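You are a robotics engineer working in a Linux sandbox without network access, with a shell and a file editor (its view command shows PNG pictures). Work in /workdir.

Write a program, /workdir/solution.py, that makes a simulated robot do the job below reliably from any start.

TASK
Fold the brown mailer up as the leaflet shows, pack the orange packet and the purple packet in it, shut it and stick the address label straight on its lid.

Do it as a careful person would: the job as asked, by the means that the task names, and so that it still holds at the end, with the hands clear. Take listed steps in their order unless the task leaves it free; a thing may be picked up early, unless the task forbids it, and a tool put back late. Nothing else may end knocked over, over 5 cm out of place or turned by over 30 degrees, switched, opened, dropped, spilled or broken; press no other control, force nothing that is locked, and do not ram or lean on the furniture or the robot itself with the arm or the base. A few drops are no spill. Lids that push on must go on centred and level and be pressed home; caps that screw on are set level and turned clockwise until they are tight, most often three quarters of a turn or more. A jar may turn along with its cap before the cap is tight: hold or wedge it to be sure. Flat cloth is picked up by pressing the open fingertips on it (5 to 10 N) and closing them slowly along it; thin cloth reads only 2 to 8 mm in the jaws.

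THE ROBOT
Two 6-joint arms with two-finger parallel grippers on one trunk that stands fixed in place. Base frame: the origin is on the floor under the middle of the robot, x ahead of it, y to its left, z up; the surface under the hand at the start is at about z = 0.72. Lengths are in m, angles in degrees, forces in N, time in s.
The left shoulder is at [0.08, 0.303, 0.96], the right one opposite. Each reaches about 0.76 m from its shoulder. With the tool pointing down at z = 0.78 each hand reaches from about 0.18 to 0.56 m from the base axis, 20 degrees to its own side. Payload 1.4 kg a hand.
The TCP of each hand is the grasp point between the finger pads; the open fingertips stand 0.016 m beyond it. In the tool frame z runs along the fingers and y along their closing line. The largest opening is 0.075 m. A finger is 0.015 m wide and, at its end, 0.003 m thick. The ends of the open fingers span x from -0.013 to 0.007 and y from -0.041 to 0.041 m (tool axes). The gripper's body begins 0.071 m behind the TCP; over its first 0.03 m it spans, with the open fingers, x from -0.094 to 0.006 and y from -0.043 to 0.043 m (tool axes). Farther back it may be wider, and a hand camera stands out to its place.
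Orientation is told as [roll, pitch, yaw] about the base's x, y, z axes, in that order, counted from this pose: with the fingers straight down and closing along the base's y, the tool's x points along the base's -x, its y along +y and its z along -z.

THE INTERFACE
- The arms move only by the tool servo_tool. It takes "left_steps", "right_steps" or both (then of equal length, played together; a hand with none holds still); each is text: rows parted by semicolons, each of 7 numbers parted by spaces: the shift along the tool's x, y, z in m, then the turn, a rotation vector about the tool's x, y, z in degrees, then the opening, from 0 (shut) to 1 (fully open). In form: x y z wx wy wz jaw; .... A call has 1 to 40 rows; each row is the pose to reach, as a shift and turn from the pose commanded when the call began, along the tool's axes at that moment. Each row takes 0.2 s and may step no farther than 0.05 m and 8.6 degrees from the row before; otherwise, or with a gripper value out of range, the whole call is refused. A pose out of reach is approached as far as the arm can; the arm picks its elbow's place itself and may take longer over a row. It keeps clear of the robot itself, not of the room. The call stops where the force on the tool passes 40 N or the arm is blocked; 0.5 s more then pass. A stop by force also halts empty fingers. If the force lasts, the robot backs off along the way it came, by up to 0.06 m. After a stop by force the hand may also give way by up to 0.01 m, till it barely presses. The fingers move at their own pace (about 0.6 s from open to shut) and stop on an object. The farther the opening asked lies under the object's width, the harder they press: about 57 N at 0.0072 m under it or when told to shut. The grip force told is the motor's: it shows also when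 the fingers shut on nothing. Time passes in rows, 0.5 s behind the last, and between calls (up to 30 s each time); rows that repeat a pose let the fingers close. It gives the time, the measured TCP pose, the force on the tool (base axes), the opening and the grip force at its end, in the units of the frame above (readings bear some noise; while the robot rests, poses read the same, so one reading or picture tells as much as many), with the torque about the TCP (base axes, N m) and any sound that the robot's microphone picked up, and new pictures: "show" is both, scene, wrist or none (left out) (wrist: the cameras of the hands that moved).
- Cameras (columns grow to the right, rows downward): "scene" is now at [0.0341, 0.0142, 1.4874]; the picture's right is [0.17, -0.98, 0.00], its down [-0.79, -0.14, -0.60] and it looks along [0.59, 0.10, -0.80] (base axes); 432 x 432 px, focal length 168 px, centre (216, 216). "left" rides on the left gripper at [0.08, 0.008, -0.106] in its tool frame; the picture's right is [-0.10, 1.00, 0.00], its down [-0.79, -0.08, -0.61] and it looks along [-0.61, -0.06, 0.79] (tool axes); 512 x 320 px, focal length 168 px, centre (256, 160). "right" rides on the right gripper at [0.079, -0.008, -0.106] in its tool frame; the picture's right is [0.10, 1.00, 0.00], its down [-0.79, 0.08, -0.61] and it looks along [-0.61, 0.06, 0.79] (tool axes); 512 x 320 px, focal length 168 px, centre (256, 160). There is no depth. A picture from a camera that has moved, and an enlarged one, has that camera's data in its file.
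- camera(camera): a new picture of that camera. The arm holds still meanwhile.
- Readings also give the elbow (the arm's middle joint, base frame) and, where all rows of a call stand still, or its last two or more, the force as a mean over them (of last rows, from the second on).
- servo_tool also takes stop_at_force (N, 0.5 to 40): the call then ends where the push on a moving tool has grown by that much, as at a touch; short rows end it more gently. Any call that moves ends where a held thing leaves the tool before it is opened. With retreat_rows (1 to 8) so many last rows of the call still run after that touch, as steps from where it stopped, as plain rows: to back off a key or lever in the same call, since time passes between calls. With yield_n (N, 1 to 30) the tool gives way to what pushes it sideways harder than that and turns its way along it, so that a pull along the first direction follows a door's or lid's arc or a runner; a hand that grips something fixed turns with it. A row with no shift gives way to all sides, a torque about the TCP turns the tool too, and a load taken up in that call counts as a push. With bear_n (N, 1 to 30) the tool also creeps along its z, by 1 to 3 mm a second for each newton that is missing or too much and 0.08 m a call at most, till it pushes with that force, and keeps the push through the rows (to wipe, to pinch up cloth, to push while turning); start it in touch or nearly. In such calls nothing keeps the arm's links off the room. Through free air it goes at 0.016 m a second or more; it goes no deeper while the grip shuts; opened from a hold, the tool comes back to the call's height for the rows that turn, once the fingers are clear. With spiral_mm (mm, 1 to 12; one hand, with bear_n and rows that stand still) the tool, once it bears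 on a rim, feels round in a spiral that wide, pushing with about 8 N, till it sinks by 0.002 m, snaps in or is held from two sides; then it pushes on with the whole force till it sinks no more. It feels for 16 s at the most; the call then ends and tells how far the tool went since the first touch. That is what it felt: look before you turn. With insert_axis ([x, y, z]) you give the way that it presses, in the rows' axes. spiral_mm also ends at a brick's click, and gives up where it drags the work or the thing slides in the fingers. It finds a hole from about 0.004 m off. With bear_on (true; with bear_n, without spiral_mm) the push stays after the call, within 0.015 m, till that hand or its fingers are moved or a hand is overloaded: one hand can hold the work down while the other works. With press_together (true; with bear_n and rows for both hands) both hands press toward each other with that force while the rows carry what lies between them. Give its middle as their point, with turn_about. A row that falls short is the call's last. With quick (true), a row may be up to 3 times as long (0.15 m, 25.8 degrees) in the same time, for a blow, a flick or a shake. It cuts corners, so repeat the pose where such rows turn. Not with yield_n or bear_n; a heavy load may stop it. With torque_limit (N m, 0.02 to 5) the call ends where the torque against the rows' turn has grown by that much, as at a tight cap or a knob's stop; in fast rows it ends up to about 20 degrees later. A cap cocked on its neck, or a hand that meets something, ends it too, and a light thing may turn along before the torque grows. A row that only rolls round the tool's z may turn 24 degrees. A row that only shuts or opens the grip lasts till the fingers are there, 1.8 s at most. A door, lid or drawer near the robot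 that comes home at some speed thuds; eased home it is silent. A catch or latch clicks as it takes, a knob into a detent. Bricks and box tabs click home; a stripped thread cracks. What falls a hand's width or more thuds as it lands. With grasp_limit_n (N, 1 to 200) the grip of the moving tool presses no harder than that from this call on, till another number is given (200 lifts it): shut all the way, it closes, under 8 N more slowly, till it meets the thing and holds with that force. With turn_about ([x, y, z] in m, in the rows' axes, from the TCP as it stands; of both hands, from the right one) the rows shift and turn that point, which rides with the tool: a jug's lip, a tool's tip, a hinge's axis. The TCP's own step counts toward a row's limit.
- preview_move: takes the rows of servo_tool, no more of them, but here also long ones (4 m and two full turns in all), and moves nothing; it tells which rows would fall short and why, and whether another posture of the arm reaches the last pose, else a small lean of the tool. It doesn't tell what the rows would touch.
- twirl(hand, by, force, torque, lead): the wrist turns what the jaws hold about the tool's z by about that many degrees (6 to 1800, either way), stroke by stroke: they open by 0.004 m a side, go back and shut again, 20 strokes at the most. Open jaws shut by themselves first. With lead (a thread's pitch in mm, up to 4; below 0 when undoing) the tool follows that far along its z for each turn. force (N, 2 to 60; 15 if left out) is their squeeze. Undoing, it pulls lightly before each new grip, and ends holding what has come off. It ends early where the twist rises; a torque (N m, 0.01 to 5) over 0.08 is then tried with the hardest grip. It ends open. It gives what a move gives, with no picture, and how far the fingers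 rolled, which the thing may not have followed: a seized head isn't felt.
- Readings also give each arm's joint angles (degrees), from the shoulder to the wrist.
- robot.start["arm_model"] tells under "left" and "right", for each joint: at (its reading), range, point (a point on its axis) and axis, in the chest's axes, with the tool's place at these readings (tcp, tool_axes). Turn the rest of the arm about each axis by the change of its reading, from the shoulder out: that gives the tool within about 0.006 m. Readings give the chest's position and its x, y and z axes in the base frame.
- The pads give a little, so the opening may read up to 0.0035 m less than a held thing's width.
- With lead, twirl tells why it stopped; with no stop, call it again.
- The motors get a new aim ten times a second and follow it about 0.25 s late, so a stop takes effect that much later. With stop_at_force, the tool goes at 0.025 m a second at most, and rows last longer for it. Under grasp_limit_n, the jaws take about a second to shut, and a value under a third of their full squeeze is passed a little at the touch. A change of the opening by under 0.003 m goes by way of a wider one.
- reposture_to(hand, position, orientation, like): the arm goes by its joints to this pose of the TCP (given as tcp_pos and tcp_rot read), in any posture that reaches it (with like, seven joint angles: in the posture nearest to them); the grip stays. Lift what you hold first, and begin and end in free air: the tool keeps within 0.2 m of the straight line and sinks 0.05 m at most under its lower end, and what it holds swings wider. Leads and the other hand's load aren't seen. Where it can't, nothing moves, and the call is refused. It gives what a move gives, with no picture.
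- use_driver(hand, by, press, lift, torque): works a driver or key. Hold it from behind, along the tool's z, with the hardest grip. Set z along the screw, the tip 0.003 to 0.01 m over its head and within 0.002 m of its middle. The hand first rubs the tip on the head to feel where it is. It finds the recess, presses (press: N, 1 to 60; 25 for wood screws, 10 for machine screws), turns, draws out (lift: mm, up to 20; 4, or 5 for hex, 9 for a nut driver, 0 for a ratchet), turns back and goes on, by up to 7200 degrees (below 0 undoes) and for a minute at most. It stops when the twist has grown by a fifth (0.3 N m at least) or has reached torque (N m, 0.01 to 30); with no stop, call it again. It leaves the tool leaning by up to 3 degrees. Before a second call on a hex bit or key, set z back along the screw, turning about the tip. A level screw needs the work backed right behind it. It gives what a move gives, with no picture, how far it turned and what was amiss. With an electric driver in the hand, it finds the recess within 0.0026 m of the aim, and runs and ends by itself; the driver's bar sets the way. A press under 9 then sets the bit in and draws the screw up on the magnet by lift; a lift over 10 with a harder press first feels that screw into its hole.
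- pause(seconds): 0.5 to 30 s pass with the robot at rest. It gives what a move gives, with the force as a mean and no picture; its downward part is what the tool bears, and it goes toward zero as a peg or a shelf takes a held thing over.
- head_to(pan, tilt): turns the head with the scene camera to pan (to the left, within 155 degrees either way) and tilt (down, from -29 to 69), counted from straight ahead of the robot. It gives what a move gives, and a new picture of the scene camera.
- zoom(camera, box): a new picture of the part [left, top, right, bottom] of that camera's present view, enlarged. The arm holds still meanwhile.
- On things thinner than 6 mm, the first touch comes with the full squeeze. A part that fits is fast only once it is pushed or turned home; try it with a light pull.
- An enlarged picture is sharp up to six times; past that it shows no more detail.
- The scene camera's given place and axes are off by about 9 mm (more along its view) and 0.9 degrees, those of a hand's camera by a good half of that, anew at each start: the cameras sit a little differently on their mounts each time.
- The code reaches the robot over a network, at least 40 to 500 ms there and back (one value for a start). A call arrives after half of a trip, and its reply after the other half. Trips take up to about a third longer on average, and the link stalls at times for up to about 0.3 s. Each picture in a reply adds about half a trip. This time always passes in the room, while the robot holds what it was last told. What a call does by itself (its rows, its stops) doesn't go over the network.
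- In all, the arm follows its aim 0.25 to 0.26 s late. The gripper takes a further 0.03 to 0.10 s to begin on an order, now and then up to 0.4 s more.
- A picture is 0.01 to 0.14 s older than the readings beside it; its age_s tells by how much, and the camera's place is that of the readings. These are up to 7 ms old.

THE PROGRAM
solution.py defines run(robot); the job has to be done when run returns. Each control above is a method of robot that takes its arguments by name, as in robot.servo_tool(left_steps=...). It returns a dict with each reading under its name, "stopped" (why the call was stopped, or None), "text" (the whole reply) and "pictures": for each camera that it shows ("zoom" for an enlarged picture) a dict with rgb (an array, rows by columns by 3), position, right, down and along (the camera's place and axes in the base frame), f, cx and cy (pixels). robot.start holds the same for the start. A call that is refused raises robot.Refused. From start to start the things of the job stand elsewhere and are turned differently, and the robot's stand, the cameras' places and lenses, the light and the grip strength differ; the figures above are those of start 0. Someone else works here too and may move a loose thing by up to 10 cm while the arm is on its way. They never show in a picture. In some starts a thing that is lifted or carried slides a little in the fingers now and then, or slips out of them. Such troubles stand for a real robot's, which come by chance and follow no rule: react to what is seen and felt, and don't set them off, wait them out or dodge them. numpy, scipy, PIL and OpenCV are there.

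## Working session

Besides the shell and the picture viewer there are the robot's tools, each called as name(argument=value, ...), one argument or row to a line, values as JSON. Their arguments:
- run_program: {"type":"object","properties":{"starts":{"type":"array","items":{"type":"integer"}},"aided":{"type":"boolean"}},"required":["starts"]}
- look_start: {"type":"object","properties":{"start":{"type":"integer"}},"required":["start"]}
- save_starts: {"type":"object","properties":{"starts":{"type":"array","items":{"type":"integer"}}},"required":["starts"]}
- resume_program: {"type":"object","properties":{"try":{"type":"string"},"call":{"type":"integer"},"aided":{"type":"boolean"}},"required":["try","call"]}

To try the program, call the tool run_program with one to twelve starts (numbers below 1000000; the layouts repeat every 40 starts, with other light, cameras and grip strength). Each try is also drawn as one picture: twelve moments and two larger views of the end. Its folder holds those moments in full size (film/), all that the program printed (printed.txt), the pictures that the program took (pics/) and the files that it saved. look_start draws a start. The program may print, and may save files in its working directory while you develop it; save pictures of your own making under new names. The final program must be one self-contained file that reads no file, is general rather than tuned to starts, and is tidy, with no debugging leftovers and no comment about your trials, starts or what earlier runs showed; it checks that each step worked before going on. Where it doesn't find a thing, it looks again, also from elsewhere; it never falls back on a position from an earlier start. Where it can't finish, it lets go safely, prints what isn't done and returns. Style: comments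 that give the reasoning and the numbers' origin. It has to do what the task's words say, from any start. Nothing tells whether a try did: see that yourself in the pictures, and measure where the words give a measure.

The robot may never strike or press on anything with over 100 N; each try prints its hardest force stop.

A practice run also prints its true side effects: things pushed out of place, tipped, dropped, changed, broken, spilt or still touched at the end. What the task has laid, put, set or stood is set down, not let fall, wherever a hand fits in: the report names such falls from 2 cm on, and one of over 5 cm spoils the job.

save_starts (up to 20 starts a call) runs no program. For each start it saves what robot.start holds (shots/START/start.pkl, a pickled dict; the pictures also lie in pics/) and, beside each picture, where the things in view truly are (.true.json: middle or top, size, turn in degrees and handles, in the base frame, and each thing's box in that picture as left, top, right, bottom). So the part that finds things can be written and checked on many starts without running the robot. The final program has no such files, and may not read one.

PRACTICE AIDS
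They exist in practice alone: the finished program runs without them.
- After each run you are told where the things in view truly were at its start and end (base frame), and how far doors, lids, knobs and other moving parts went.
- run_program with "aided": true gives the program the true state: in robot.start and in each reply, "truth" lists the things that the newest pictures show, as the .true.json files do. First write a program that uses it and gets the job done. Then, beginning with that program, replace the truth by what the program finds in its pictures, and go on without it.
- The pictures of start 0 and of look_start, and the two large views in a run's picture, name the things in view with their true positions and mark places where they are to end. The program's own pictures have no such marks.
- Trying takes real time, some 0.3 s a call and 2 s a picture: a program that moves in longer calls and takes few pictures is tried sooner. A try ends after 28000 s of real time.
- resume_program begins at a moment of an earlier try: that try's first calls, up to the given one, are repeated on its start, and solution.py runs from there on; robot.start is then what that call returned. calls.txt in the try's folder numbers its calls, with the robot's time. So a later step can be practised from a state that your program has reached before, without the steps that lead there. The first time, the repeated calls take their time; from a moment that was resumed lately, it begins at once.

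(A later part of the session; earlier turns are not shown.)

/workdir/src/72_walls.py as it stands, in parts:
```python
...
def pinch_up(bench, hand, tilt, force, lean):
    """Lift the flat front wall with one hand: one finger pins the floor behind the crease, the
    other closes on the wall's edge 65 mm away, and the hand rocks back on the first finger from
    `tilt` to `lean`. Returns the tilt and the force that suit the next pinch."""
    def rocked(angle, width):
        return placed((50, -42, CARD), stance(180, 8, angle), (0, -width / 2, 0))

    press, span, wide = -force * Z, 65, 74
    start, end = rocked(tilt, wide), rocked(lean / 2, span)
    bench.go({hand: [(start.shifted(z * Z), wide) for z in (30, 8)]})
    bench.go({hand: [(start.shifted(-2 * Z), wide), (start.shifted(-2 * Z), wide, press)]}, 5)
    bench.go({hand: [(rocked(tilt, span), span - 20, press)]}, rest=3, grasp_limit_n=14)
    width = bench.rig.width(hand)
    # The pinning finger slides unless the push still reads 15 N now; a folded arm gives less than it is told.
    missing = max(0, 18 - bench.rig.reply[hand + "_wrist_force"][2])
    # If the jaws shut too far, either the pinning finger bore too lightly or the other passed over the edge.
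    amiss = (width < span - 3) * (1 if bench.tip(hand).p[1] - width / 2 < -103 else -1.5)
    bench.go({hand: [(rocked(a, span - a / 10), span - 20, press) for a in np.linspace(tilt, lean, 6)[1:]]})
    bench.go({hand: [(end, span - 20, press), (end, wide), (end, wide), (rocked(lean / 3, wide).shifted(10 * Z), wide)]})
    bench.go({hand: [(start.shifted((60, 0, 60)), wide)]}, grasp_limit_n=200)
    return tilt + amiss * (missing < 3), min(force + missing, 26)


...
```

```bash
cd /workdir && sed -i 's/min(force + missing, 26)/min(force + missing, 24)/' src/72_walls.py && cat src/10_geometry.py src/20_kinematics.py src/30_vision.py src/40_blank.py
```

```text
import re
from contextlib import suppress
from functools import cached_property
from itertools import permutations, product

import cv2
import numpy as np
from scipy.ndimage import gaussian_filter, map_coordinates
from scipy.optimize import least_squares
from scipy.spatial.transform import Rotation

MM = 0.001
TABLE_Z = 720.0                     # from the task's text
WORK_MIDDLE, WORK_REACH = np.array([(470, 0), (310, 590)])      # the part of the table that is searched
HANDS = ("left", "right")
X, Y, Z = np.eye(3)


class Failed(Exception):
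    """A step could not be done, even after looking and trying again."""


def attempts(count, complaint):
    """For loops that are left once their step has worked: running out of tries is a failure."""
    yield from range(count)
    raise Failed(complaint)


# ---------------------------------------------------------------- geometry

def sin(degrees):
    return np.sin(np.radians(degrees))


def cos(degrees):
    return np.cos(np.radians(degrees))


def atan2(y, x):
    return np.degrees(np.arctan2(y, x))


def wrap(degrees, period=360):
    return (degrees + period / 2) % period - period / 2


def unit(v):
    v = np.asarray(v, float)
    return v / np.linalg.norm(v, axis=-1, keepdims=True)


def blend(at, table):
    """Linear interpolation between the rows of a table {where: row}."""
    return np.array([np.interp(at, list(table), column) for column in zip(*table.values())])


def rx(a):
    c, s = cos(a), sin(a)
    return np.array([[1, 0, 0], [0, c, -s], [0, s, c]])


def ry(a):
    c, s = cos(a), sin(a)
    return np.array([[c, 0, s], [0, 1, 0], [-s, 0, c]])


def rz(a):
    c, s = cos(a), sin(a)
    return np.array([[c, -s, 0], [s, c, 0], [0, 0, 1]])


def turn(vector):
    """Rotation matrix of a rotation vector in degrees."""
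    return cv2.Rodrigues(np.radians(np.asarray(vector, float)))[0]


def turn_vector(matrix):
    return Rotation.from_matrix(matrix).as_rotvec(degrees=True)


class Pose:
    """A frame: its origin p, in mm like all lengths here, and its axes as the columns of R."""

    def __init__(self, p=(0, 0, 0), R=np.eye(3)):
        self.p, self.R = np.array(p, float), np.array(R, float)

    def __matmul__(self, other):
        if isinstance(other, Pose):
            return Pose(self.p + self.R @ other.p, self.R @ other.R)
        return np.asarray(other, float) @ self.R.T + self.p

    def inverse(self):
        return Pose(-self.R.T @ self.p, self.R.T)

    def shifted(self, by):
        return Pose(self.p + by, self.R)

    def toward(self, other, share):
        return Pose(self.p + share * (other.p - self.p),
                    self.R @ turn(share * turn_vector(self.R.T @ other.R)))

    @property
    def yaw(self):
        return atan2(self.R[1, 0], self.R[0, 0])


def on_table(x, y, yaw):
    return Pose((x, y, TABLE_Z), rz(yaw))


def rectangle(left, right, near, far):
    return np.array([(left, near), (right, near), (right, far), (left, far)], float)


def both_halves(half):
    return np.array(half + [(-x, y) for x, y in half[::-1]], float)


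# -------------------------------------------------------------- kinematics
# Link lengths are those of robot.start["arm_model"]. Hand poses are those of the
# fingertips, 16 mm beyond the TCP, since all folding is done with the tips.

TCP_TO_TIP = Pose((0, 0, 16))
WRIST_TO_TIP = np.array([44.0, 0, 182.3])
TOOL_AT_ZERO = np.array([[0, 0, 1], [0, 1, 0], [-1, 0, 0.0]])
FINGERS_DOWN = np.diag([-1.0, 1, -1])
UPPER_ARM, FOREARM, FOREARM_RISE = 264.0, np.hypot(245, 60), atan2(60, 245)
JOINT_LOW = np.array([-140, -88, -63, -88, -88, -118])       # at -76 the elbow is straight and may flip
JOINT_HIGH = np.array([140, 118, 85, 88, 88, 118])
SIDE = {"left": 1, "right": -1}


def arm_base(hand):
    return np.array([60.0, 300 * SIDE[hand], 960])


def forward(hand, q):
    """Tip pose for six joint angles (counted alike for both arms)."""
    pitch = q[1] + q[2] + q[3]
    wrist = (20 * X + ry(q[1]) @ (0, 0, UPPER_ARM) + ry(q[1] + q[2]) @ (245, 0, 60)
             + ry(pitch) @ (74, 0, 0))
    R = rz(q[0]) @ ry(pitch) @ rz(q[4]) @ rx(q[5]) @ TOOL_AT_ZERO
    return Pose(arm_base(hand) + rz(q[0]) @ wrist + R @ WRIST_TO_TIP, R)


def inverse(hand, tip):
    """Joint angles, elbow up, for a tip pose. Beyond reach the elbow comes out past its limit."""
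    wrist = tip.p - tip.R @ WRIST_TO_TIP - arm_base(hand)
    pan = atan2(wrist[1], wrist[0])
    M = rz(-pan) @ tip.R @ TOOL_AT_ZERO.T
    pitch = 90 + wrap(atan2(-M[2, 0], M[0, 0]) - 90)
    sway = np.degrees(np.arcsin(np.clip(M[1, 0], -1, 1)))
    roll = atan2(-M[1, 2], M[1, 1])
    out, _, up = rz(-pan) @ wrist - 20 * X - ry(pitch) @ (74, 0, 0)
    bend = np.degrees(np.arccos(np.clip(
        (out ** 2 + up ** 2 - UPPER_ARM ** 2 - FOREARM ** 2) / (2 * UPPER_ARM * FOREARM), -1, 1)))
    shoulder = atan2(out, up) - atan2(FOREARM * sin(bend), UPPER_ARM + FOREARM * cos(bend))
    elbow = bend - 90 + FOREARM_RISE
    return np.array([pan, shoulder, elbow, pitch - shoulder - elbow, sway, roll])


def joint_room(hand, tip):
    """Degrees that the joint nearest its limit has left; negative when out of reach."""
    q = inverse(hand, tip)
    return min((q - JOINT_LOW).min(), (JOINT_HIGH - q).min())


JOINT_STIFFNESS = np.array([220, 220, 220, 15, 15, 10.0])      # N m per radian, measured by pushing


def levers(hand, q):
    """How far the tips move for each joint's turn, in mm per radian."""
    here = forward(hand, q).p
    return np.array([forward(hand, q + nudge).p - here for nudge in 0.01 * np.eye(6)]) / np.radians(0.01)


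def give(hand, tip):
    """The matrix that takes a force on the tips to the way they yield, in mm per N."""
    arms = levers(hand, inverse(hand, tip))
    return arms.T / JOINT_STIFFNESS @ arms * MM


def pushing(hand, tip, force):
    """The pose to command so that the soft joints leave the tips at `tip`, pushing with `force` N."""
    q = inverse(hand, tip)
    return forward(hand, q + np.degrees(levers(hand, q) @ force * MM / JOINT_STIFFNESS))


# ---------------------------------------------------------------- pictures

# Colours as (log red/green, log green/blue). The light's brightness drops out of these, and its
# cast shifts them all alike, so that the mat can serve as the grey card.
MAT_TINT, CARD_TINT = np.array([(-0.20, 0.12), (0.15, 0.23)])


class Picture:
    """A picture with its pinhole camera; `pose` may be replaced by a calibrated one."""

    def __init__(self, data):
        self.rgb = np.asarray(data["rgb"], np.float32)
        axes = np.column_stack([data["right"], data["down"], data["along"]])
        self.pose = Pose(np.array(data["position"]) / MM, Rotation.from_matrix(axes).as_matrix())
        self.f = data["f"]
        self.centre = np.array([data["cx"], data["cy"]]) - 0.5
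        self.smooth = gaussian_filter(self.rgb, (0.7, 0.7, 0))
        red, green, _ = np.moveaxis(self.smooth, -1, 0)
        # Card is redder and the mat greener than grey, however bright the light is.
        self.redness = (red - green) / (red + green + 10)

    @cached_property
    def tint(self):
        light = np.log(self.smooth + 4)
        tint = light[..., :2] - light[..., 1:]
        # The mat is the greenest thing in view; its tint is the peak near the greenest pixels.
        few = tint[self.smooth[..., 1] > 40][::7]
        greenness = few @ (-1, 0.5)
        mat = np.median(few[greenness > np.percentile(greenness, 88)], 0)
        for _ in range(3):
            mat = np.median(few[np.argsort(np.linalg.norm(few - mat, axis=1))[:len(few) // 8]], 0)
        warmth, yellowness = np.moveaxis(tint - mat + MAT_TINT, -1, 0)
        # In full light, brown and orange run into the top of the red range; their green and blue still tell.
        warmth = np.where(self.smooth[..., 0] > 245, np.maximum(warmth, 0.62 * yellowness), warmth)
        return np.stack([warmth, yellowness], -1).astype(np.float32)

    @cached_property
    def card(self):
        """1 where there is card, -1 where there is mat, 0 where something else is in the way."""
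        way = CARD_TINT - MAT_TINT
        share = (self.tint - MAT_TINT) @ way / (way @ way)
        off = (self.tint - MAT_TINT) @ unit((-way[1], way[0]))
        return (np.clip(4 * share - 2, -1, 1) * (off > -0.085) * (off < 0.17) * (share < 1.8)).astype(np.float32)

    @cached_property
    def amid_card(self):
        return (gaussian_filter(self.card, 2) > 0.8).astype(np.float32)

    @cached_property
    def slopes(self):
        return np.stack(np.gradient(np.log(self.smooth[..., 1] + 4))[::-1], -1)

    @cached_property
    def fluting(self):
        """Near 1 on the card's cut edges, whose flutes change in brightness in every direction."""
        dx, dy = np.moveaxis(self.slopes, -1, 0)
        xx, xy, yy = (gaussian_filter(product, 1.5) for product in (dx * dx, dx * dy, dy * dy))
        least = np.maximum((xx + yy) / 2 - np.hypot((xx - yy) / 2, xy), 0)
        return least / (least + 0.05 ** 2) * (gaussian_filter(abs(self.card), 3) > 0.6)

    def project(self, points, pose=None):
        seen = (pose or self.pose).inverse() @ points
        return seen[..., :2] / np.maximum(seen[..., 2:], 1) * self.f + self.centre

    def rays(self, pixels):
        flat = (np.asarray(pixels, float) - self.centre) / self.f
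        return np.concatenate([flat, np.ones_like(flat[..., :1])], -1) @ self.pose.R.T

    def on_level(self, pixels, z):
        rays = self.rays(pixels)
        return self.pose.p + rays * (z - self.pose.p[2]) / rays[..., 2:]

    def holds(self, pixels, margin=3):
        size = np.array(self.rgb.shape[1::-1])
        return ((pixels >= margin) & (pixels < size - 1 - margin)).all(-1)

    def from_above(self, image, frame, xs, ys, z=0):
        """`image` resampled on a grid in a plane of `frame`; rows follow ys, columns xs."""
        gx, gy = np.meshgrid(xs, ys)
        pixels = self.project(frame @ np.stack([gx, gy, np.full(gx.shape, z)], -1))
        return cv2.remap(image, pixels.astype(np.float32), None, cv2.INTER_LINEAR)


def sample(image, pixels):
    if image.ndim == 3:
        return np.stack([sample(image[..., c], pixels) for c in range(image.shape[2])], -1)
    return map_coordinates(image, [pixels[..., 1], pixels[..., 0]], order=1, mode="nearest")


def match_outline(picture, likeness, outline, heights, middle, reach, cell, yaws, plane=on_table(0, 0, 0)):
    """The pose, within `reach` of `middle`, in which `likeness` is most above that around the
    outline, and by how much. A solid thing fills its outline at each of its `heights`."""
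    half = int((np.linalg.norm(outline, axis=1).max() + 14) / cell)
    xs, ys = (at + cell * np.arange(-half - int(by / cell), half + int(by / cell) + 1) for at, by in zip(middle, reach))
    view = np.min([picture.from_above(likeness.astype(np.float32), plane, xs, ys, z) for z in heights], 0)
    band = np.ones((int(12 / cell) | 1,) * 2)
    view = cv2.morphologyEx(view, cv2.MORPH_CLOSE, band)        # wipes out print
    best = (-np.inf,)
    for yaw in yaws:
        shape = np.zeros((2 * half + 1,) * 2, np.float32)
        cv2.fillPoly(shape, [np.rint(16 * (outline @ rz(yaw)[:2, :2].T / cell + half)).astype(np.int32)], 1, shift=4)
        ring = cv2.dilate(shape, band, iterations=2) - shape
        contrast = cv2.matchTemplate(view, shape / shape.sum() - ring / ring.sum(), cv2.TM_CCORR)
        _, score, _, (column, row) = cv2.minMaxLoc(contrast)
        best = max(best, (score, xs[column + half], ys[row + half], yaw))
    score, x, y, yaw = best
    return plane @ Pose((x, y, 0), rz(yaw)), score


def points_along(lines, spacing, inset=0.0):
    """Points on polylines, kept `inset` from each corner, and the lines' directions there."""
    points, directions = [], []
    for line in lines:
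        for a, b in zip(np.array(line, float), np.array(line[1:], float)):
            length = np.linalg.norm(b - a)
            if length > 2 * inset:
                for s in np.linspace(inset, length - inset, max(2, int(length / spacing))):
                    points.append(a + (b - a) * s / length)
                    directions.append((b - a) / length)
    return np.array(points), np.array(directions)


def edge_in_picture(picture, points, directions, pose=None):
    """Pixels of points on edges, and the unit normals of those edges in the picture."""
    pixels = picture.project(points, pose)
    along = unit(picture.project(points + 0.1 * directions, pose) - pixels + 1e-12)
    return pixels, np.stack([-along[..., 1], along[..., 0]], -1)


# Outline of one open finger as its hand's camera sees it, in the fingertips' frame.
FINGER_OUTLINE = np.array([(3.2, 50.2, -33.3), (4.2, 46.1, -25.9), (4.8, 40.9, 1.2), (6, 37.5, -1),
                           (-6, 38.1, 1.5), (-32.5, 39.4, -23)])


def camera_shift_from_fingers(pictures, mount):
    """How far a hand's camera sits from its given mount, by where it sees the open fingers."""
    points, directions = points_along([FINGER_OUTLINE, FINGER_OUTLINE * (1, -1, 1)], 1.0, 0.3)
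    _, normals = edge_in_picture(pictures[0], points, directions, mount)
    best = np.zeros(3)
    for step, count in ((1.5, 12), (0.5, 4), (0.15, 4)):
        ticks = np.arange(-count, count + 1) * step
        shifts = best + np.stack(np.meshgrid(ticks, ticks, ticks[::2]), -1).reshape(-1, 3) @ mount.R.T
        pixels = pictures[0].project(points - shifts[:, None], mount).astype(np.float32)
        across = (normals * max(step, 1)).astype(np.float32)
        score = 0
        for picture in pictures:
            one, other = (cv2.remap(picture.smooth, pixels + s * across, None, cv2.INTER_LINEAR)
                          for s in (1, -1))
            score = score + np.sqrt(np.linalg.norm(one - other, axis=-1)).mean(1)
        best = shifts[score.argmax()]
    return best


# --------------------------------------------------------------- the blank
# The mailer's frame: origin on the table under the middle of its floor, x toward the
# right wall, y toward the lid. Sizes are measured on pictures of the flat blank.

CARD = 3.0
SLOT = [(74.3, 16.5), (74.3, 38.5), (78.7, 38.5), (78.7, 16.5), (74.3, 16.5)]
# Cut edges of the right half, with the card to their left. The narrow slits are left out.
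HALF_OUTLINE = [
    [(10, -107), (80, -107)], [(80, -105.2), (102, -103.7), (127.8, -90), (127.8, -59)],
    [(128, -54), (138.2, -54)], [(138.2, -50), (197.7, -47), (197.7, -38)],
    [(197.7, -17), (197.7, 17)], [(197.7, 38), (197.7, 47), (138.2, 50)], [(138.2, 54), (128, 54)],
    [(127.8, 59), (127.8, 90), (102, 103.7), (80, 105.2)], [(117.5, 153), (117.5, 186), (72, 202.5)],
    [(67, 211), (67, 235)], [(45, 257.7), (0, 257.7)],
    SLOT, [(x, -y) for x, y in SLOT[::-1]]]
BLANK_EDGES = ([[(x, y, CARD / 2) for x, y in line] for line in HALF_OUTLINE]
               + [[(-x, y, CARD / 2) for x, y in line[::-1]] for line in HALF_OUTLINE])
BLANK_SHAPE = both_halves([
    (80, -107), (102, -104), (128, -90), (128, -54), (138, -54), (198, -47), (198, 47), (138, 54), (128, 54),
    (128, 90), (102, 104), (76, 108), (98, 124), (117.5, 153), (117.5, 186), (72, 203), (67, 240), (50, 258)])


def search_blank(picture):
    """Rough pose of the flat blank, and how well (up to 1) its shape matches there."""
    return match_outline(picture, picture.card > 0, BLANK_SHAPE, (0,), WORK_MIDDLE, WORK_REACH, 4, range(0, 360, 4))


def find_cut_edges(picture, points, directions, pose, reach):
    """Where, within `reach` pixels of each expected edge point, card gives way to the mat."""
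    pixels, normals = edge_in_picture(picture, points, directions, pose)
    offsets = np.arange(-reach - 2, reach + 2.01, 0.25)
    probes = pixels[:, None] + normals[:, None] * offsets[:, None]
    red, redness = sample(picture.smooth[..., 0], probes), sample(picture.redness, probes)
    inside = picture.holds(pixels)
    if inside.sum() < 20:
        return pixels, normals, np.zeros(len(pixels), bool)
    mat, card = np.percentile(redness[inside], [10, 85])
    step = ((red[:, 5:-11] - red[:, 11:-5]) * (redness[:, :-16] > 0.3 * mat + 0.7 * card)
            * (np.minimum(redness[:, 16:], redness[:, 12:-4]) < 0.4 * mat + 0.6 * card))
    found = pixels + normals * offsets[8:-8][step.argmax(1)][:, None]
    return found, normals, inside & (step.max(1) > 8)


def camera_from_edges(picture, pose, edges=BLANK_EDGES, reaches=(25, 15, 8, 4, 3)):
    """The camera's pose in the mailer's frame, refined from `pose`, and how many points fit."""
    points, directions = points_along(edges, 2.5, 2)
    fitting = 0
    for reach in reaches:
        found, normals, good = find_cut_edges(picture, points, directions, pose, reach)
        if good.sum() < 20:
            return pose, 0

        def moved(v):
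            return Pose(pose.p + v[:3], turn(v[3:]) @ pose.R)

        def misses(v):
            return ((picture.project(points[good], moved(v)) - found[good]) * normals[good]).sum(1)

        fit = least_squares(misses, np.zeros(6), loss="cauchy", f_scale=reach / 6)
        pose, fitting = moved(fit.x), int((abs(fit.fun) < 1).sum())
    return pose, fitting
```

```bash
cd /workdir && cat src/45_panels.py src/60_calibrate.py src/65_things.py
```

```text
# -------------------------------------------------- the mailer as it is folded

# Every panel of the right half or the middle: its parent, a point of its crease on the flat
# blank, and the direction (degrees from x) in which it lies from that crease.
CREASES = {"front": ("floor", (0, -52.5), -90), "back": ("floor", (0, 52.5), 90),
           "lid": ("back", (0, 107.2), 90), "tuck": ("lid", (0, 209.2), 90),
           "front ear": ("front", (80, 0), 0), "back ear": ("back", (80, 0), 0), "wing": ("lid", (72, 0), 0),
           "outer": ("floor", (83.2, 0), 0), "top": ("outer", (138.2, 0), 0), "inner": ("top", (145.1, 0), 0)}
EAR = [(80, 55.7), (127.8, 59), (127.8, 90), (102, 103.7), (80, 105.2)]
# Their corners, anticlockwise, and which of the sides after these corners are cut, not creased.
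OUTLINES = {"floor": (rectangle(-83, 83, -52.5, 52.5), ()),
            "front": (rectangle(-80, 80, -107.2, -52.5), (0,)),
            "back": (rectangle(-80, 80, 52.5, 107.2), ()),
            "lid": (rectangle(-72, 72, 107.2, 209.2), ()),
            "tuck": ([(-67, 209.2), (67, 209.2), (67, 236), (61, 251), (45, 257.7), (-45, 257.7), (-61, 251),
                      (-67, 236)], range(1, 8)),
            "front ear": ([(x, -y) for x, y in EAR[::-1]], range(4)),
            "back ear": (EAR, range(4)),
            "wing": ([(72, 110), (85, 114), (98, 124), (111, 138), (117.5, 153), (117.5, 186), (72, 202.5)], range(6)),
            "outer": (rectangle(83.2, 138.2, -54, 54), (0, 2)),
            "top": (rectangle(138.2, 145.1, -50, 50), (0, 2)),
            "inner": ([(145.1, -50), (197.7, -47), (197.7, 47), (145.1, 50)], range(3))}
MIDDLE = ("floor", "front", "back", "lid", "tuck")
# All 17 panels by name, as (kind, side), the floor first and parents before their children.
PANELS = ({kind: (kind, "right") for kind in MIDDLE}
          | {f"{side} {kind}": (kind, side) for side in HANDS for kind in CREASES if kind not in MIDDLE})
FOLDS = list(PANELS)[1:]


def panel_name(kind, side):
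    return kind if kind in MIDDLE else f"{side} {kind}"


PARENT = {name: panel_name(CREASES[kind][0], side) for name, (kind, side) in PANELS.items() if name in FOLDS}


def crease(kind, angle):
    _, point, direction = CREASES[kind]
    hinge = np.array([*point, CARD / 2])
    R = turn(angle * np.array([sin(direction), -cos(direction), 0]))
    return Pose(hinge - R @ hinge, R)


def folded(kind, angles):
    """Takes points of a panel from the flat blank to where the creases' `angles` put them."""
    return Pose() if kind == "floor" else folded(CREASES[kind][0], angles) @ crease(kind, angles.get(kind, 0))


class Rim:
    """A panel's corners on both faces, and points round it in the middle of the card's thickness."""

    def __init__(self, outline, cut):
        corners = np.array([(x, y, CARD / 2) for x, y in outline])
        sides = [points_along([side], 5, 2) for side in zip(corners, np.roll(corners, -1, 0))]
        self.points, self.directions = map(np.vstack, zip(*sides))
        self.cut = np.concatenate([np.full(len(points), index in cut) for index, (points, _) in enumerate(sides)])
        self.corners = np.vstack([corners + face * CARD / 2 * Z for face in (-1, 1)])
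        self.outward = np.cross(unit(np.roll(corners, -1, 0) - corners), Z)
        self.bounds = (self.outward * corners).sum(1)


RIMS = [Rim(*OUTLINES[kind]) for kind, _ in PANELS.values()]
CUT = np.concatenate([rim.cut for rim in RIMS])


class Shape:
    """The mailer in the base frame, from x, y, yaw and the angles of FOLDS."""

    def __init__(self, state):
        self.state = np.array(state, float)
        self.angles = dict(zip(FOLDS, self.state[3:]))
        self.box = on_table(*self.state[:3])
        poses = {"floor": self.box}
        for name in FOLDS:
            kind, side = PANELS[name]
            mirror = Pose(R=np.diag([-SIDE[side] if PARENT[name] in MIDDLE else 1, 1, 1]))
            poses[name] = poses[PARENT[name]] @ mirror @ crease(kind, self.angles[name])
        self.panels = list(zip(poses.values(), RIMS))

    def rim(self, face=0.0):
        """All rim points, moved toward the card's inner (1) or outer (-1) face."""
        return np.vstack([pose @ (rim.points + face * CARD / 2 * Z) for pose, rim in self.panels])

    def rim_directions(self, outward=False):
        return np.vstack([(np.cross(rim.directions, Z) if outward else rim.directions) @ pose.R.T
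                          for pose, rim in self.panels])

    def silhouette(self, picture):
        mask = np.zeros(picture.rgb.shape[:2], np.uint8)
        for pose, rim in self.panels:
            corners = np.rint(16 * picture.project(pose @ rim.corners)).astype(np.int32)
            cv2.fillConvexPoly(mask, cv2.convexHull(corners), 1, shift=4)
        return mask

    def hides(self, points, eye):
        hidden = np.zeros(len(points), bool)
        for pose, rim in self.panels:
            ends, start = (points - pose.p) @ pose.R, (eye - pose.p) @ pose.R
            behind = (ends[:, 2] - CARD / 2) / (ends[:, 2] - start[2])
            through = ends + behind[:, None] * (start - ends)
            hidden |= (behind > 0.003) & (behind < 1) & (through @ rim.outward.T < rim.bounds).all(1)
        return hidden


class Fit:
    """Finds the Shape that a picture shows, by its silhouette on the mat and by its cut edges."""

    def __init__(self, picture, card, expected, spread):
        self.picture, self.card, self.expected, self.spread = picture, card, expected, spread

    def cut_edges(self, shape, offsets):
        """The cut edges in view: their rim points, pixels and normals, and how much the
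        picture looks like such an edge at `offsets` pixels from them."""
        picture, points = self.picture, shape.rim()
        index = np.flatnonzero(CUT)[~shape.hides(points[CUT], picture.pose.p)]
        pixels, normals = edge_in_picture(picture, points[index], shape.rim_directions()[index])
        probes = pixels[:, None] + normals[:, None] * np.array(offsets)[:, None]
        facing = (shape.rim_directions(True)[index] * unit(picture.pose.p - points[index])).sum(1, keepdims=True)
        # An edge whose flutes face away shows only as a step in brightness between card and card.
        step = abs((sample(picture.slopes, probes) * normals[:, None]).sum(-1))
        step = 0.5 * step / (step + 0.05) * (sample(picture.amid_card, probes) > 0.5) * (points[index, 2:] > TABLE_Z + 10)
        return index, pixels, normals, np.where(facing > 0.3, sample(picture.fluting, probes), step)

    def score(self, state):
        shape = Shape(state)
        _, pixels, _, likeness = self.cut_edges(shape, (-1.5, 0, 1.5))
        # A rim point that fits counts like 15 pixels of the silhouette.
        return (cv2.sumElems(self.card * shape.silhouette(self.picture))[0]
                + 15 * ((likeness.max(1) - 0.2) * abs(sample(self.picture.card, pixels))).sum()
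                - 15 * np.log1p(((state - self.expected) / self.spread) ** 2).sum())

    def scan(self, state, index, changes):
        return max((state + change * np.eye(len(state))[index] for change in changes), key=self.score)

    def outline(self, shape, face, offsets):
        """Like cut_edges, for the points of one face that lie on the silhouette's border."""
        pixels, normals = edge_in_picture(self.picture, shape.rim(face), shape.rim_directions())
        mask = shape.silhouette(self.picture).astype(np.float32)
        normals *= np.where(sample(mask, pixels + 2 * normals) > 0.5, -1, 1)[:, None]
        farther = ((pixels - self.picture.project(shape.rim())) * normals).sum(1) > 0
        index = np.flatnonzero(farther & self.picture.holds(pixels)
                               & (sample(mask, pixels + 2 * normals) + sample(mask, pixels + 5 * normals) < 0.5))
        inside, outside = (sample(self.card, pixels[index, None] + normals[index, None] * (offsets + shift)[:, None])
                           for shift in (-1, 1))
        return index, pixels[index], normals[index], np.clip(np.minimum(inside, -outside), 0, 1)

    def refine(self, state, reaches):
        """Gauss-Newton steps that draw the rim onto the edges found within each reach, in pixels."""
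        for reach in reaches:
            shape, offsets = Shape(state), np.arange(-reach, reach + 0.1, 0.5)
            pixels = self.picture.project(shape.rim())
            moves = np.stack([self.picture.project(Shape(state + nudge).rim()) - pixels
                              for nudge in 0.1 * np.eye(len(state))], -1) / 0.1
            index, _, normals, likeness = map(np.concatenate, zip(
                self.cut_edges(shape, offsets), self.outline(shape, 1, offsets), self.outline(shape, -1, offsets)))
            best = offsets[(likeness * (1 - 0.3 * abs(offsets) / reach)).argmax(1)]
            peak = likeness ** 3 * (abs(offsets - best[:, None]) < 3) + 1e-9
            found, strength = peak @ offsets / peak.sum(1), likeness.max(1)
            rates, change = np.einsum("ij,ijk->ik", normals, moves[index]), np.zeros(len(state))
            for _ in range(4):
                # Neighbouring points share their errors, so each counts for little.
                weights = 0.3 * strength * (strength > 0.2) / (1 + ((found - rates @ change) / (reach / 4)) ** 2)
                pull = 1 / (self.spread ** 2 + (state - self.expected) ** 2)
                knowledge = rates.T * weights @ rates + np.diag(pull)
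                change = np.linalg.solve(knowledge, rates.T @ (weights * found) + pull * (self.expected - state))
            state = state + np.clip(change, -15, 15)
        self.doubt = np.sqrt(np.diag(np.linalg.inv(knowledge)))
        return state

    def misfit(self, state):
        """The share of the silhouette that card and mat contradict, its border left out."""
        mask = Shape(state).silhouette(self.picture)
        inner, outer = (change(mask, np.ones((7, 7))) > 0 for change in (cv2.erode, cv2.dilate))
        return ((inner & (self.card < -0.9)).sum() + (~outer & (self.card > 0.9)).sum()) / (mask.sum() + 1)

    def shifted(self, state):
        """The state with the mailer slid and turned to where its silhouette fits best."""
        options, card = [], np.pad(self.card[::3, ::3], 50)
        for change in range(-30, 31, 5):
            turned = state + change * np.eye(len(state))[2]
            mask = Shape(turned).silhouette(self.picture)[::3, ::3].astype(np.float32)
            corner = cv2.minMaxLoc(cv2.matchTemplate(card, mask, cv2.TM_CCORR))[3]
            middle = self.picture.project(np.array([*state[:2], TABLE_Z + 30])) + 3 * (np.array(corner) - 50)
            options.append(np.r_[self.picture.on_level(middle, TABLE_Z + 30)[:2], turned[2:]])
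        return max(options, key=self.score)

    def solve(self, likely, before):
        """Start from what is likely; failing that, from how it was, and then from anywhere near."""
        results = []
        for start, moved in ((likely, False), (before, False), (likely, True), (before, True)):
            state = self.shifted(start) if moved else start
            for index in np.flatnonzero(self.spread > 15):
                state = self.scan(state, index, range(-60, 61, 5))
            state = self.refine(state, (14, 10, 6))
            for index in 3 + np.flatnonzero(self.spread[3:] > 1):
                state = self.scan(state, index, range(-96, 97, 6) if self.spread[index] > 15 else range(-32, 33, 8))
            state = self.refine(state, (6, 4, 4))
            results.append((self.score(state), state, self.doubt))
            if self.misfit(state) < 0.006:
                break
        _, state, self.doubt = max(results, key=lambda result: result[0])
        return state


# ------------------------------------------------------------- calibration

def calibration_views(hand, blank):
    """Poses over the blank that differ enough in roll and lean to tell the joints' errors apart."""
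    toward = blank @ (0, 50, 0) - arm_base(hand)
    ahead = atan2(toward[1], toward[0])
    reach = min(np.hypot(*toward[:2]) - 20, 410)
    spot = arm_base(hand) * (1, 1, 0) + (reach * cos(ahead), reach * sin(ahead), TABLE_Z + 110)
    return [hand_at(spot, ahead + SIDE[hand] * roll, lean, ahead + SIDE[hand] * side)
            for roll, lean, side in ((50, 0, 0), (0, 25, 180), (-55, 0, 0), (-10, 25, -110), (20, 25, 110))]


def calibrate(rig, blank):
    """Find the joints' and hand cameras' errors, with the flat blank as the target."""
    views, shifts = [], {}
    for hand, arm in rig.arms.items():
        pictures, guess = [], blank
        for pose in calibration_views(hand, blank):
            rig.move(40, rest=1, **{hand: (pose, FULL_OPENING)})
            picture = rig.hand_picture(hand)
            pictures.append(picture)
            seen, fitting = camera_from_edges(picture, guess.inverse() @ picture.pose)
            if fitting > 150:
                guess = picture.pose @ seen.inverse()
                views.append((hand, inverse(hand, rig.read(hand)), seen))
        shifts[hand] = camera_shift_from_fingers(pictures, arm.mount)
        rig.park(hand)

    def unpack(v):
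        arms = {hand: (part[:6], Pose(rig.arms[hand].mount.p + part[6:9], turn(part[9:]) @ rig.arms[hand].mount.R))
                for hand, part in zip(HANDS, v[3:].reshape(2, 12))}
        return on_table(*(v[:3] + (*blank.p[:2], blank.yaw))), arms

    def misses(v):
        target, arms = unpack(v)
        out = []
        for hand, q, seen in views:
            miss = (target @ seen).inverse() @ forward(hand, q + arms[hand][0]) @ arms[hand][1]
            out += [miss.p, turn_vector(miss.R) / 0.25]
        for hand, part in zip(HANDS, v[3:].reshape(2, 12)):
            # The fingers fix where the tips lie in the camera's frame, best across its view.
            tips = arms[hand][1].inverse().p - rig.arms[hand].mount.shifted(shifts[hand]).inverse().p
            out += [part[:6] / 1.5, part[9:] / 0.4, tips / (0.3, 0.3, 1.0)]
        return np.concatenate(out)

    fit = least_squares(misses, np.zeros(27), loss="soft_l1", f_scale=2)
    blank, arms = unpack(fit.x)
    for hand, arm in rig.arms.items():
        arm.offsets, arm.mount = arms[hand]
    return blank


def see_blank(rig):
    """The flat blank's pose by the scene camera's given place, and that camera's pose in the blank's frame."""
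    for attempt in attempts(4, "the flat mailer is not to be seen"):
        rig.aim_head(pan=(0, 0, 20, -20)[attempt])
        blank, _ = search_blank(rig.table_picture())
        picture = rig.close_up(blank @ np.insert(BLANK_SHAPE, 2, 0, 1), 40)
        seen, fitting = camera_from_edges(picture, blank.inverse() @ picture.pose)
        if fitting > 200:
            found = picture.pose @ seen.inverse()
            return on_table(*picture.on_level(picture.project(found.p), TABLE_Z)[:2], found.yaw), seen


def find_bearings(rig):
    """Bring arms and cameras into one frame; returns the blank's pose in it."""
    rig.park(*HANDS)
    blank, seen = see_blank(rig)
    for _ in attempts(3, "the mailer does not lie still"):
        calibrated, earlier = calibrate(rig, blank), blank
        blank, seen = see_blank(rig)
        if np.linalg.norm(blank.p - earlier.p) < 9 and abs(wrap(blank.yaw - earlier.yaw)) < 5:
            rig.head = calibrated @ seen
            return calibrated


# ------------------------------------------------------ what is on the table

PACKET = np.array([92.0, 48, 16])
PACKET_SHAPE, LABEL_SHAPE = rectangle(-46, 46, -24, 24), rectangle(-30, 30, -35, 35)
PACKET_TINTS = {"orange": np.array([0.53, 0.88]), "purple": np.array([0.28, -0.55])}
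FEEDER_HEIGHT = 75.0


def coloured(picture, colour, full=0.45):
    """1 from the share `full` of the packet's tint on; print and glare can pale it that much."""
    tint = PACKET_TINTS[colour]
    return np.clip(picture.tint @ tint / (tint @ tint) / full, 0, 1)


def white(picture):
    """Near 1 for the brightest colourless things in view."""
    blue = picture.smooth[..., 2]
    plain = (np.linalg.norm(picture.tint, axis=-1) < 0.14) | (blue > 235)
    return plain * np.clip(3 * blue / np.percentile(blue, 99.5) - 1.4, 0, 1)


def find(rig, what, likeness, outline, heights, near, side):
    """The pose of a flat oblong thing. It stands out by 0.9 or more; parts of the leaflet do by up to 0.65."""
    def likeliest(picture, middle=WORK_MIDDLE, reach=WORK_REACH):
        return match_outline(picture, likeness(picture), outline, heights, middle, reach, 4, range(0, 180, 12))[0]

    def places():
        """Where it was last seen, its half of the table, each part of the table, and what the hands' cameras show."""
        if near is not None:
            yield near, "scene"
        yield likeliest(rig.close_up((WORK_MIDDLE[0] + 40, 260 * side, TABLE_Z), 360)), "scene"
        rig.park(*HANDS)
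        for y, x in product(side * np.array((140, 400, -140, -400)), (330, 610)):
            yield likeliest(rig.close_up((x, y, TABLE_Z), 230), (x, y), (150, 150)), "scene"
        for hand in HANDS:
            yield likeliest(rig.hand_picture(hand)), hand

    best = 0.68, None
    for place, camera in places():
        picture = rig.close_up(place @ (0, 0, heights[-1]), 140, camera)
        pose, contrast = match_outline(picture, likeness(picture), outline, heights, place.p, (15, 15), 0.7,
                                       place.yaw + np.arange(-15, 16))
        best = max(best, (contrast, pose), key=lambda found: found[0])
        if contrast > 0.8:
            break
    if best[1] is None:
        raise Failed(f"the {what} is not to be seen")
    return best[1]


def find_packet(rig, colour, near=None):
    return find(rig, colour + " packet", lambda picture: coloured(picture, colour), PACKET_SHAPE, (0, PACKET[2]), near, 1)


def find_label(rig, near=None):
    """The label on its feeder, which gives it out toward the robot."""
    label = find(rig, "label", white, LABEL_SHAPE, (FEEDER_HEIGHT,), near, -1)
    return on_table(*label.p[:2], wrap(label.yaw + 90, 180) - 90)


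class Table:
    """A map of the table in cells of 5 mm; rows follow y and columns x."""

    CELL = 5
    x, y = np.meshgrid(np.arange(60, 900, CELL), np.arange(-620, 620, CELL))

    def __init__(self, picture, loose):
        """`loose` holds the outlines of the job's own things; all else that is not mat has to stay as it is."""
        mat = picture.from_above(picture.card, on_table(0, 0, 0), self.x[0], self.y[:, 0]) < -0.3
        mat = cv2.morphologyEx(mat.astype(np.uint8), cv2.MORPH_OPEN, np.ones((3, 3)))
        rows = mat.any(1) & (abs(self.y[:, 0]) < 380)
        self.edge = np.percentile(self.x[0, mat[rows].argmax(1)], 25) - self.CELL / 2
        taken = (mat == 0) & (self.x > self.edge + 10) & (self.area(loose, 20) == 0)
        taken = cv2.morphologyEx(taken.astype(np.float32), cv2.MORPH_OPEN, np.ones((3, 3)))
        self.taken = np.maximum(taken, self.x < 140)        # the robot's stand

    def area(self, outlines, margin=0, origin=None, shape=None):
        origin = (self.x[0, 0], self.y[0, 0]) if origin is None else origin
        cells = np.zeros(shape or self.x.shape, np.float32)
        for outline in outlines:
            cv2.fillPoly(cells, [np.rint((outline - origin) / self.CELL).astype(np.int32)], 1)
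        return cv2.dilate(cells, cv2.getStructuringElement(cv2.MORPH_ELLIPSE, (2 * margin // self.CELL + 1,) * 2))

    def overlap(self, cells, outlines, margin=0):
        """For each place of the outlines' origin, how many square mm of `cells` they cover."""
        kernel = self.area(outlines, margin, np.full(2, -70 * self.CELL), (141, 141))
        return cv2.filter2D(cells.astype(np.float32), -1, kernel, borderType=cv2.BORDER_REPLICATE) * self.CELL ** 2

    def distance(self, point):
        return np.hypot(self.x - point[0], self.y - point[1])

    def cheapest(self, cost):
        return np.array([self.x.flat[cost.argmin()], self.y.flat[cost.argmin()], TABLE_Z])

    def card_on_mat(self, picture):
        """picture.card without the table's wooden rim and whatever else looks like card beside the mat."""
        pixels = np.moveaxis(np.indices(picture.card.shape)[::-1], 0, -1)
        cells = (picture.on_level(pixels, TABLE_Z)[..., :2] - (self.x[0, 0], self.y[0, 0])) / self.CELL
        beside = np.maximum(cv2.dilate(self.taken, np.ones((3, 3))), self.x < self.edge + 7)
        return np.where(sample(beside, cells) > 0.5, np.minimum(picture.card, 0), picture.card)


def outline_at(pose, outline):
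    return outline @ pose.R[:2, :2].T + pose.p[:2]
```

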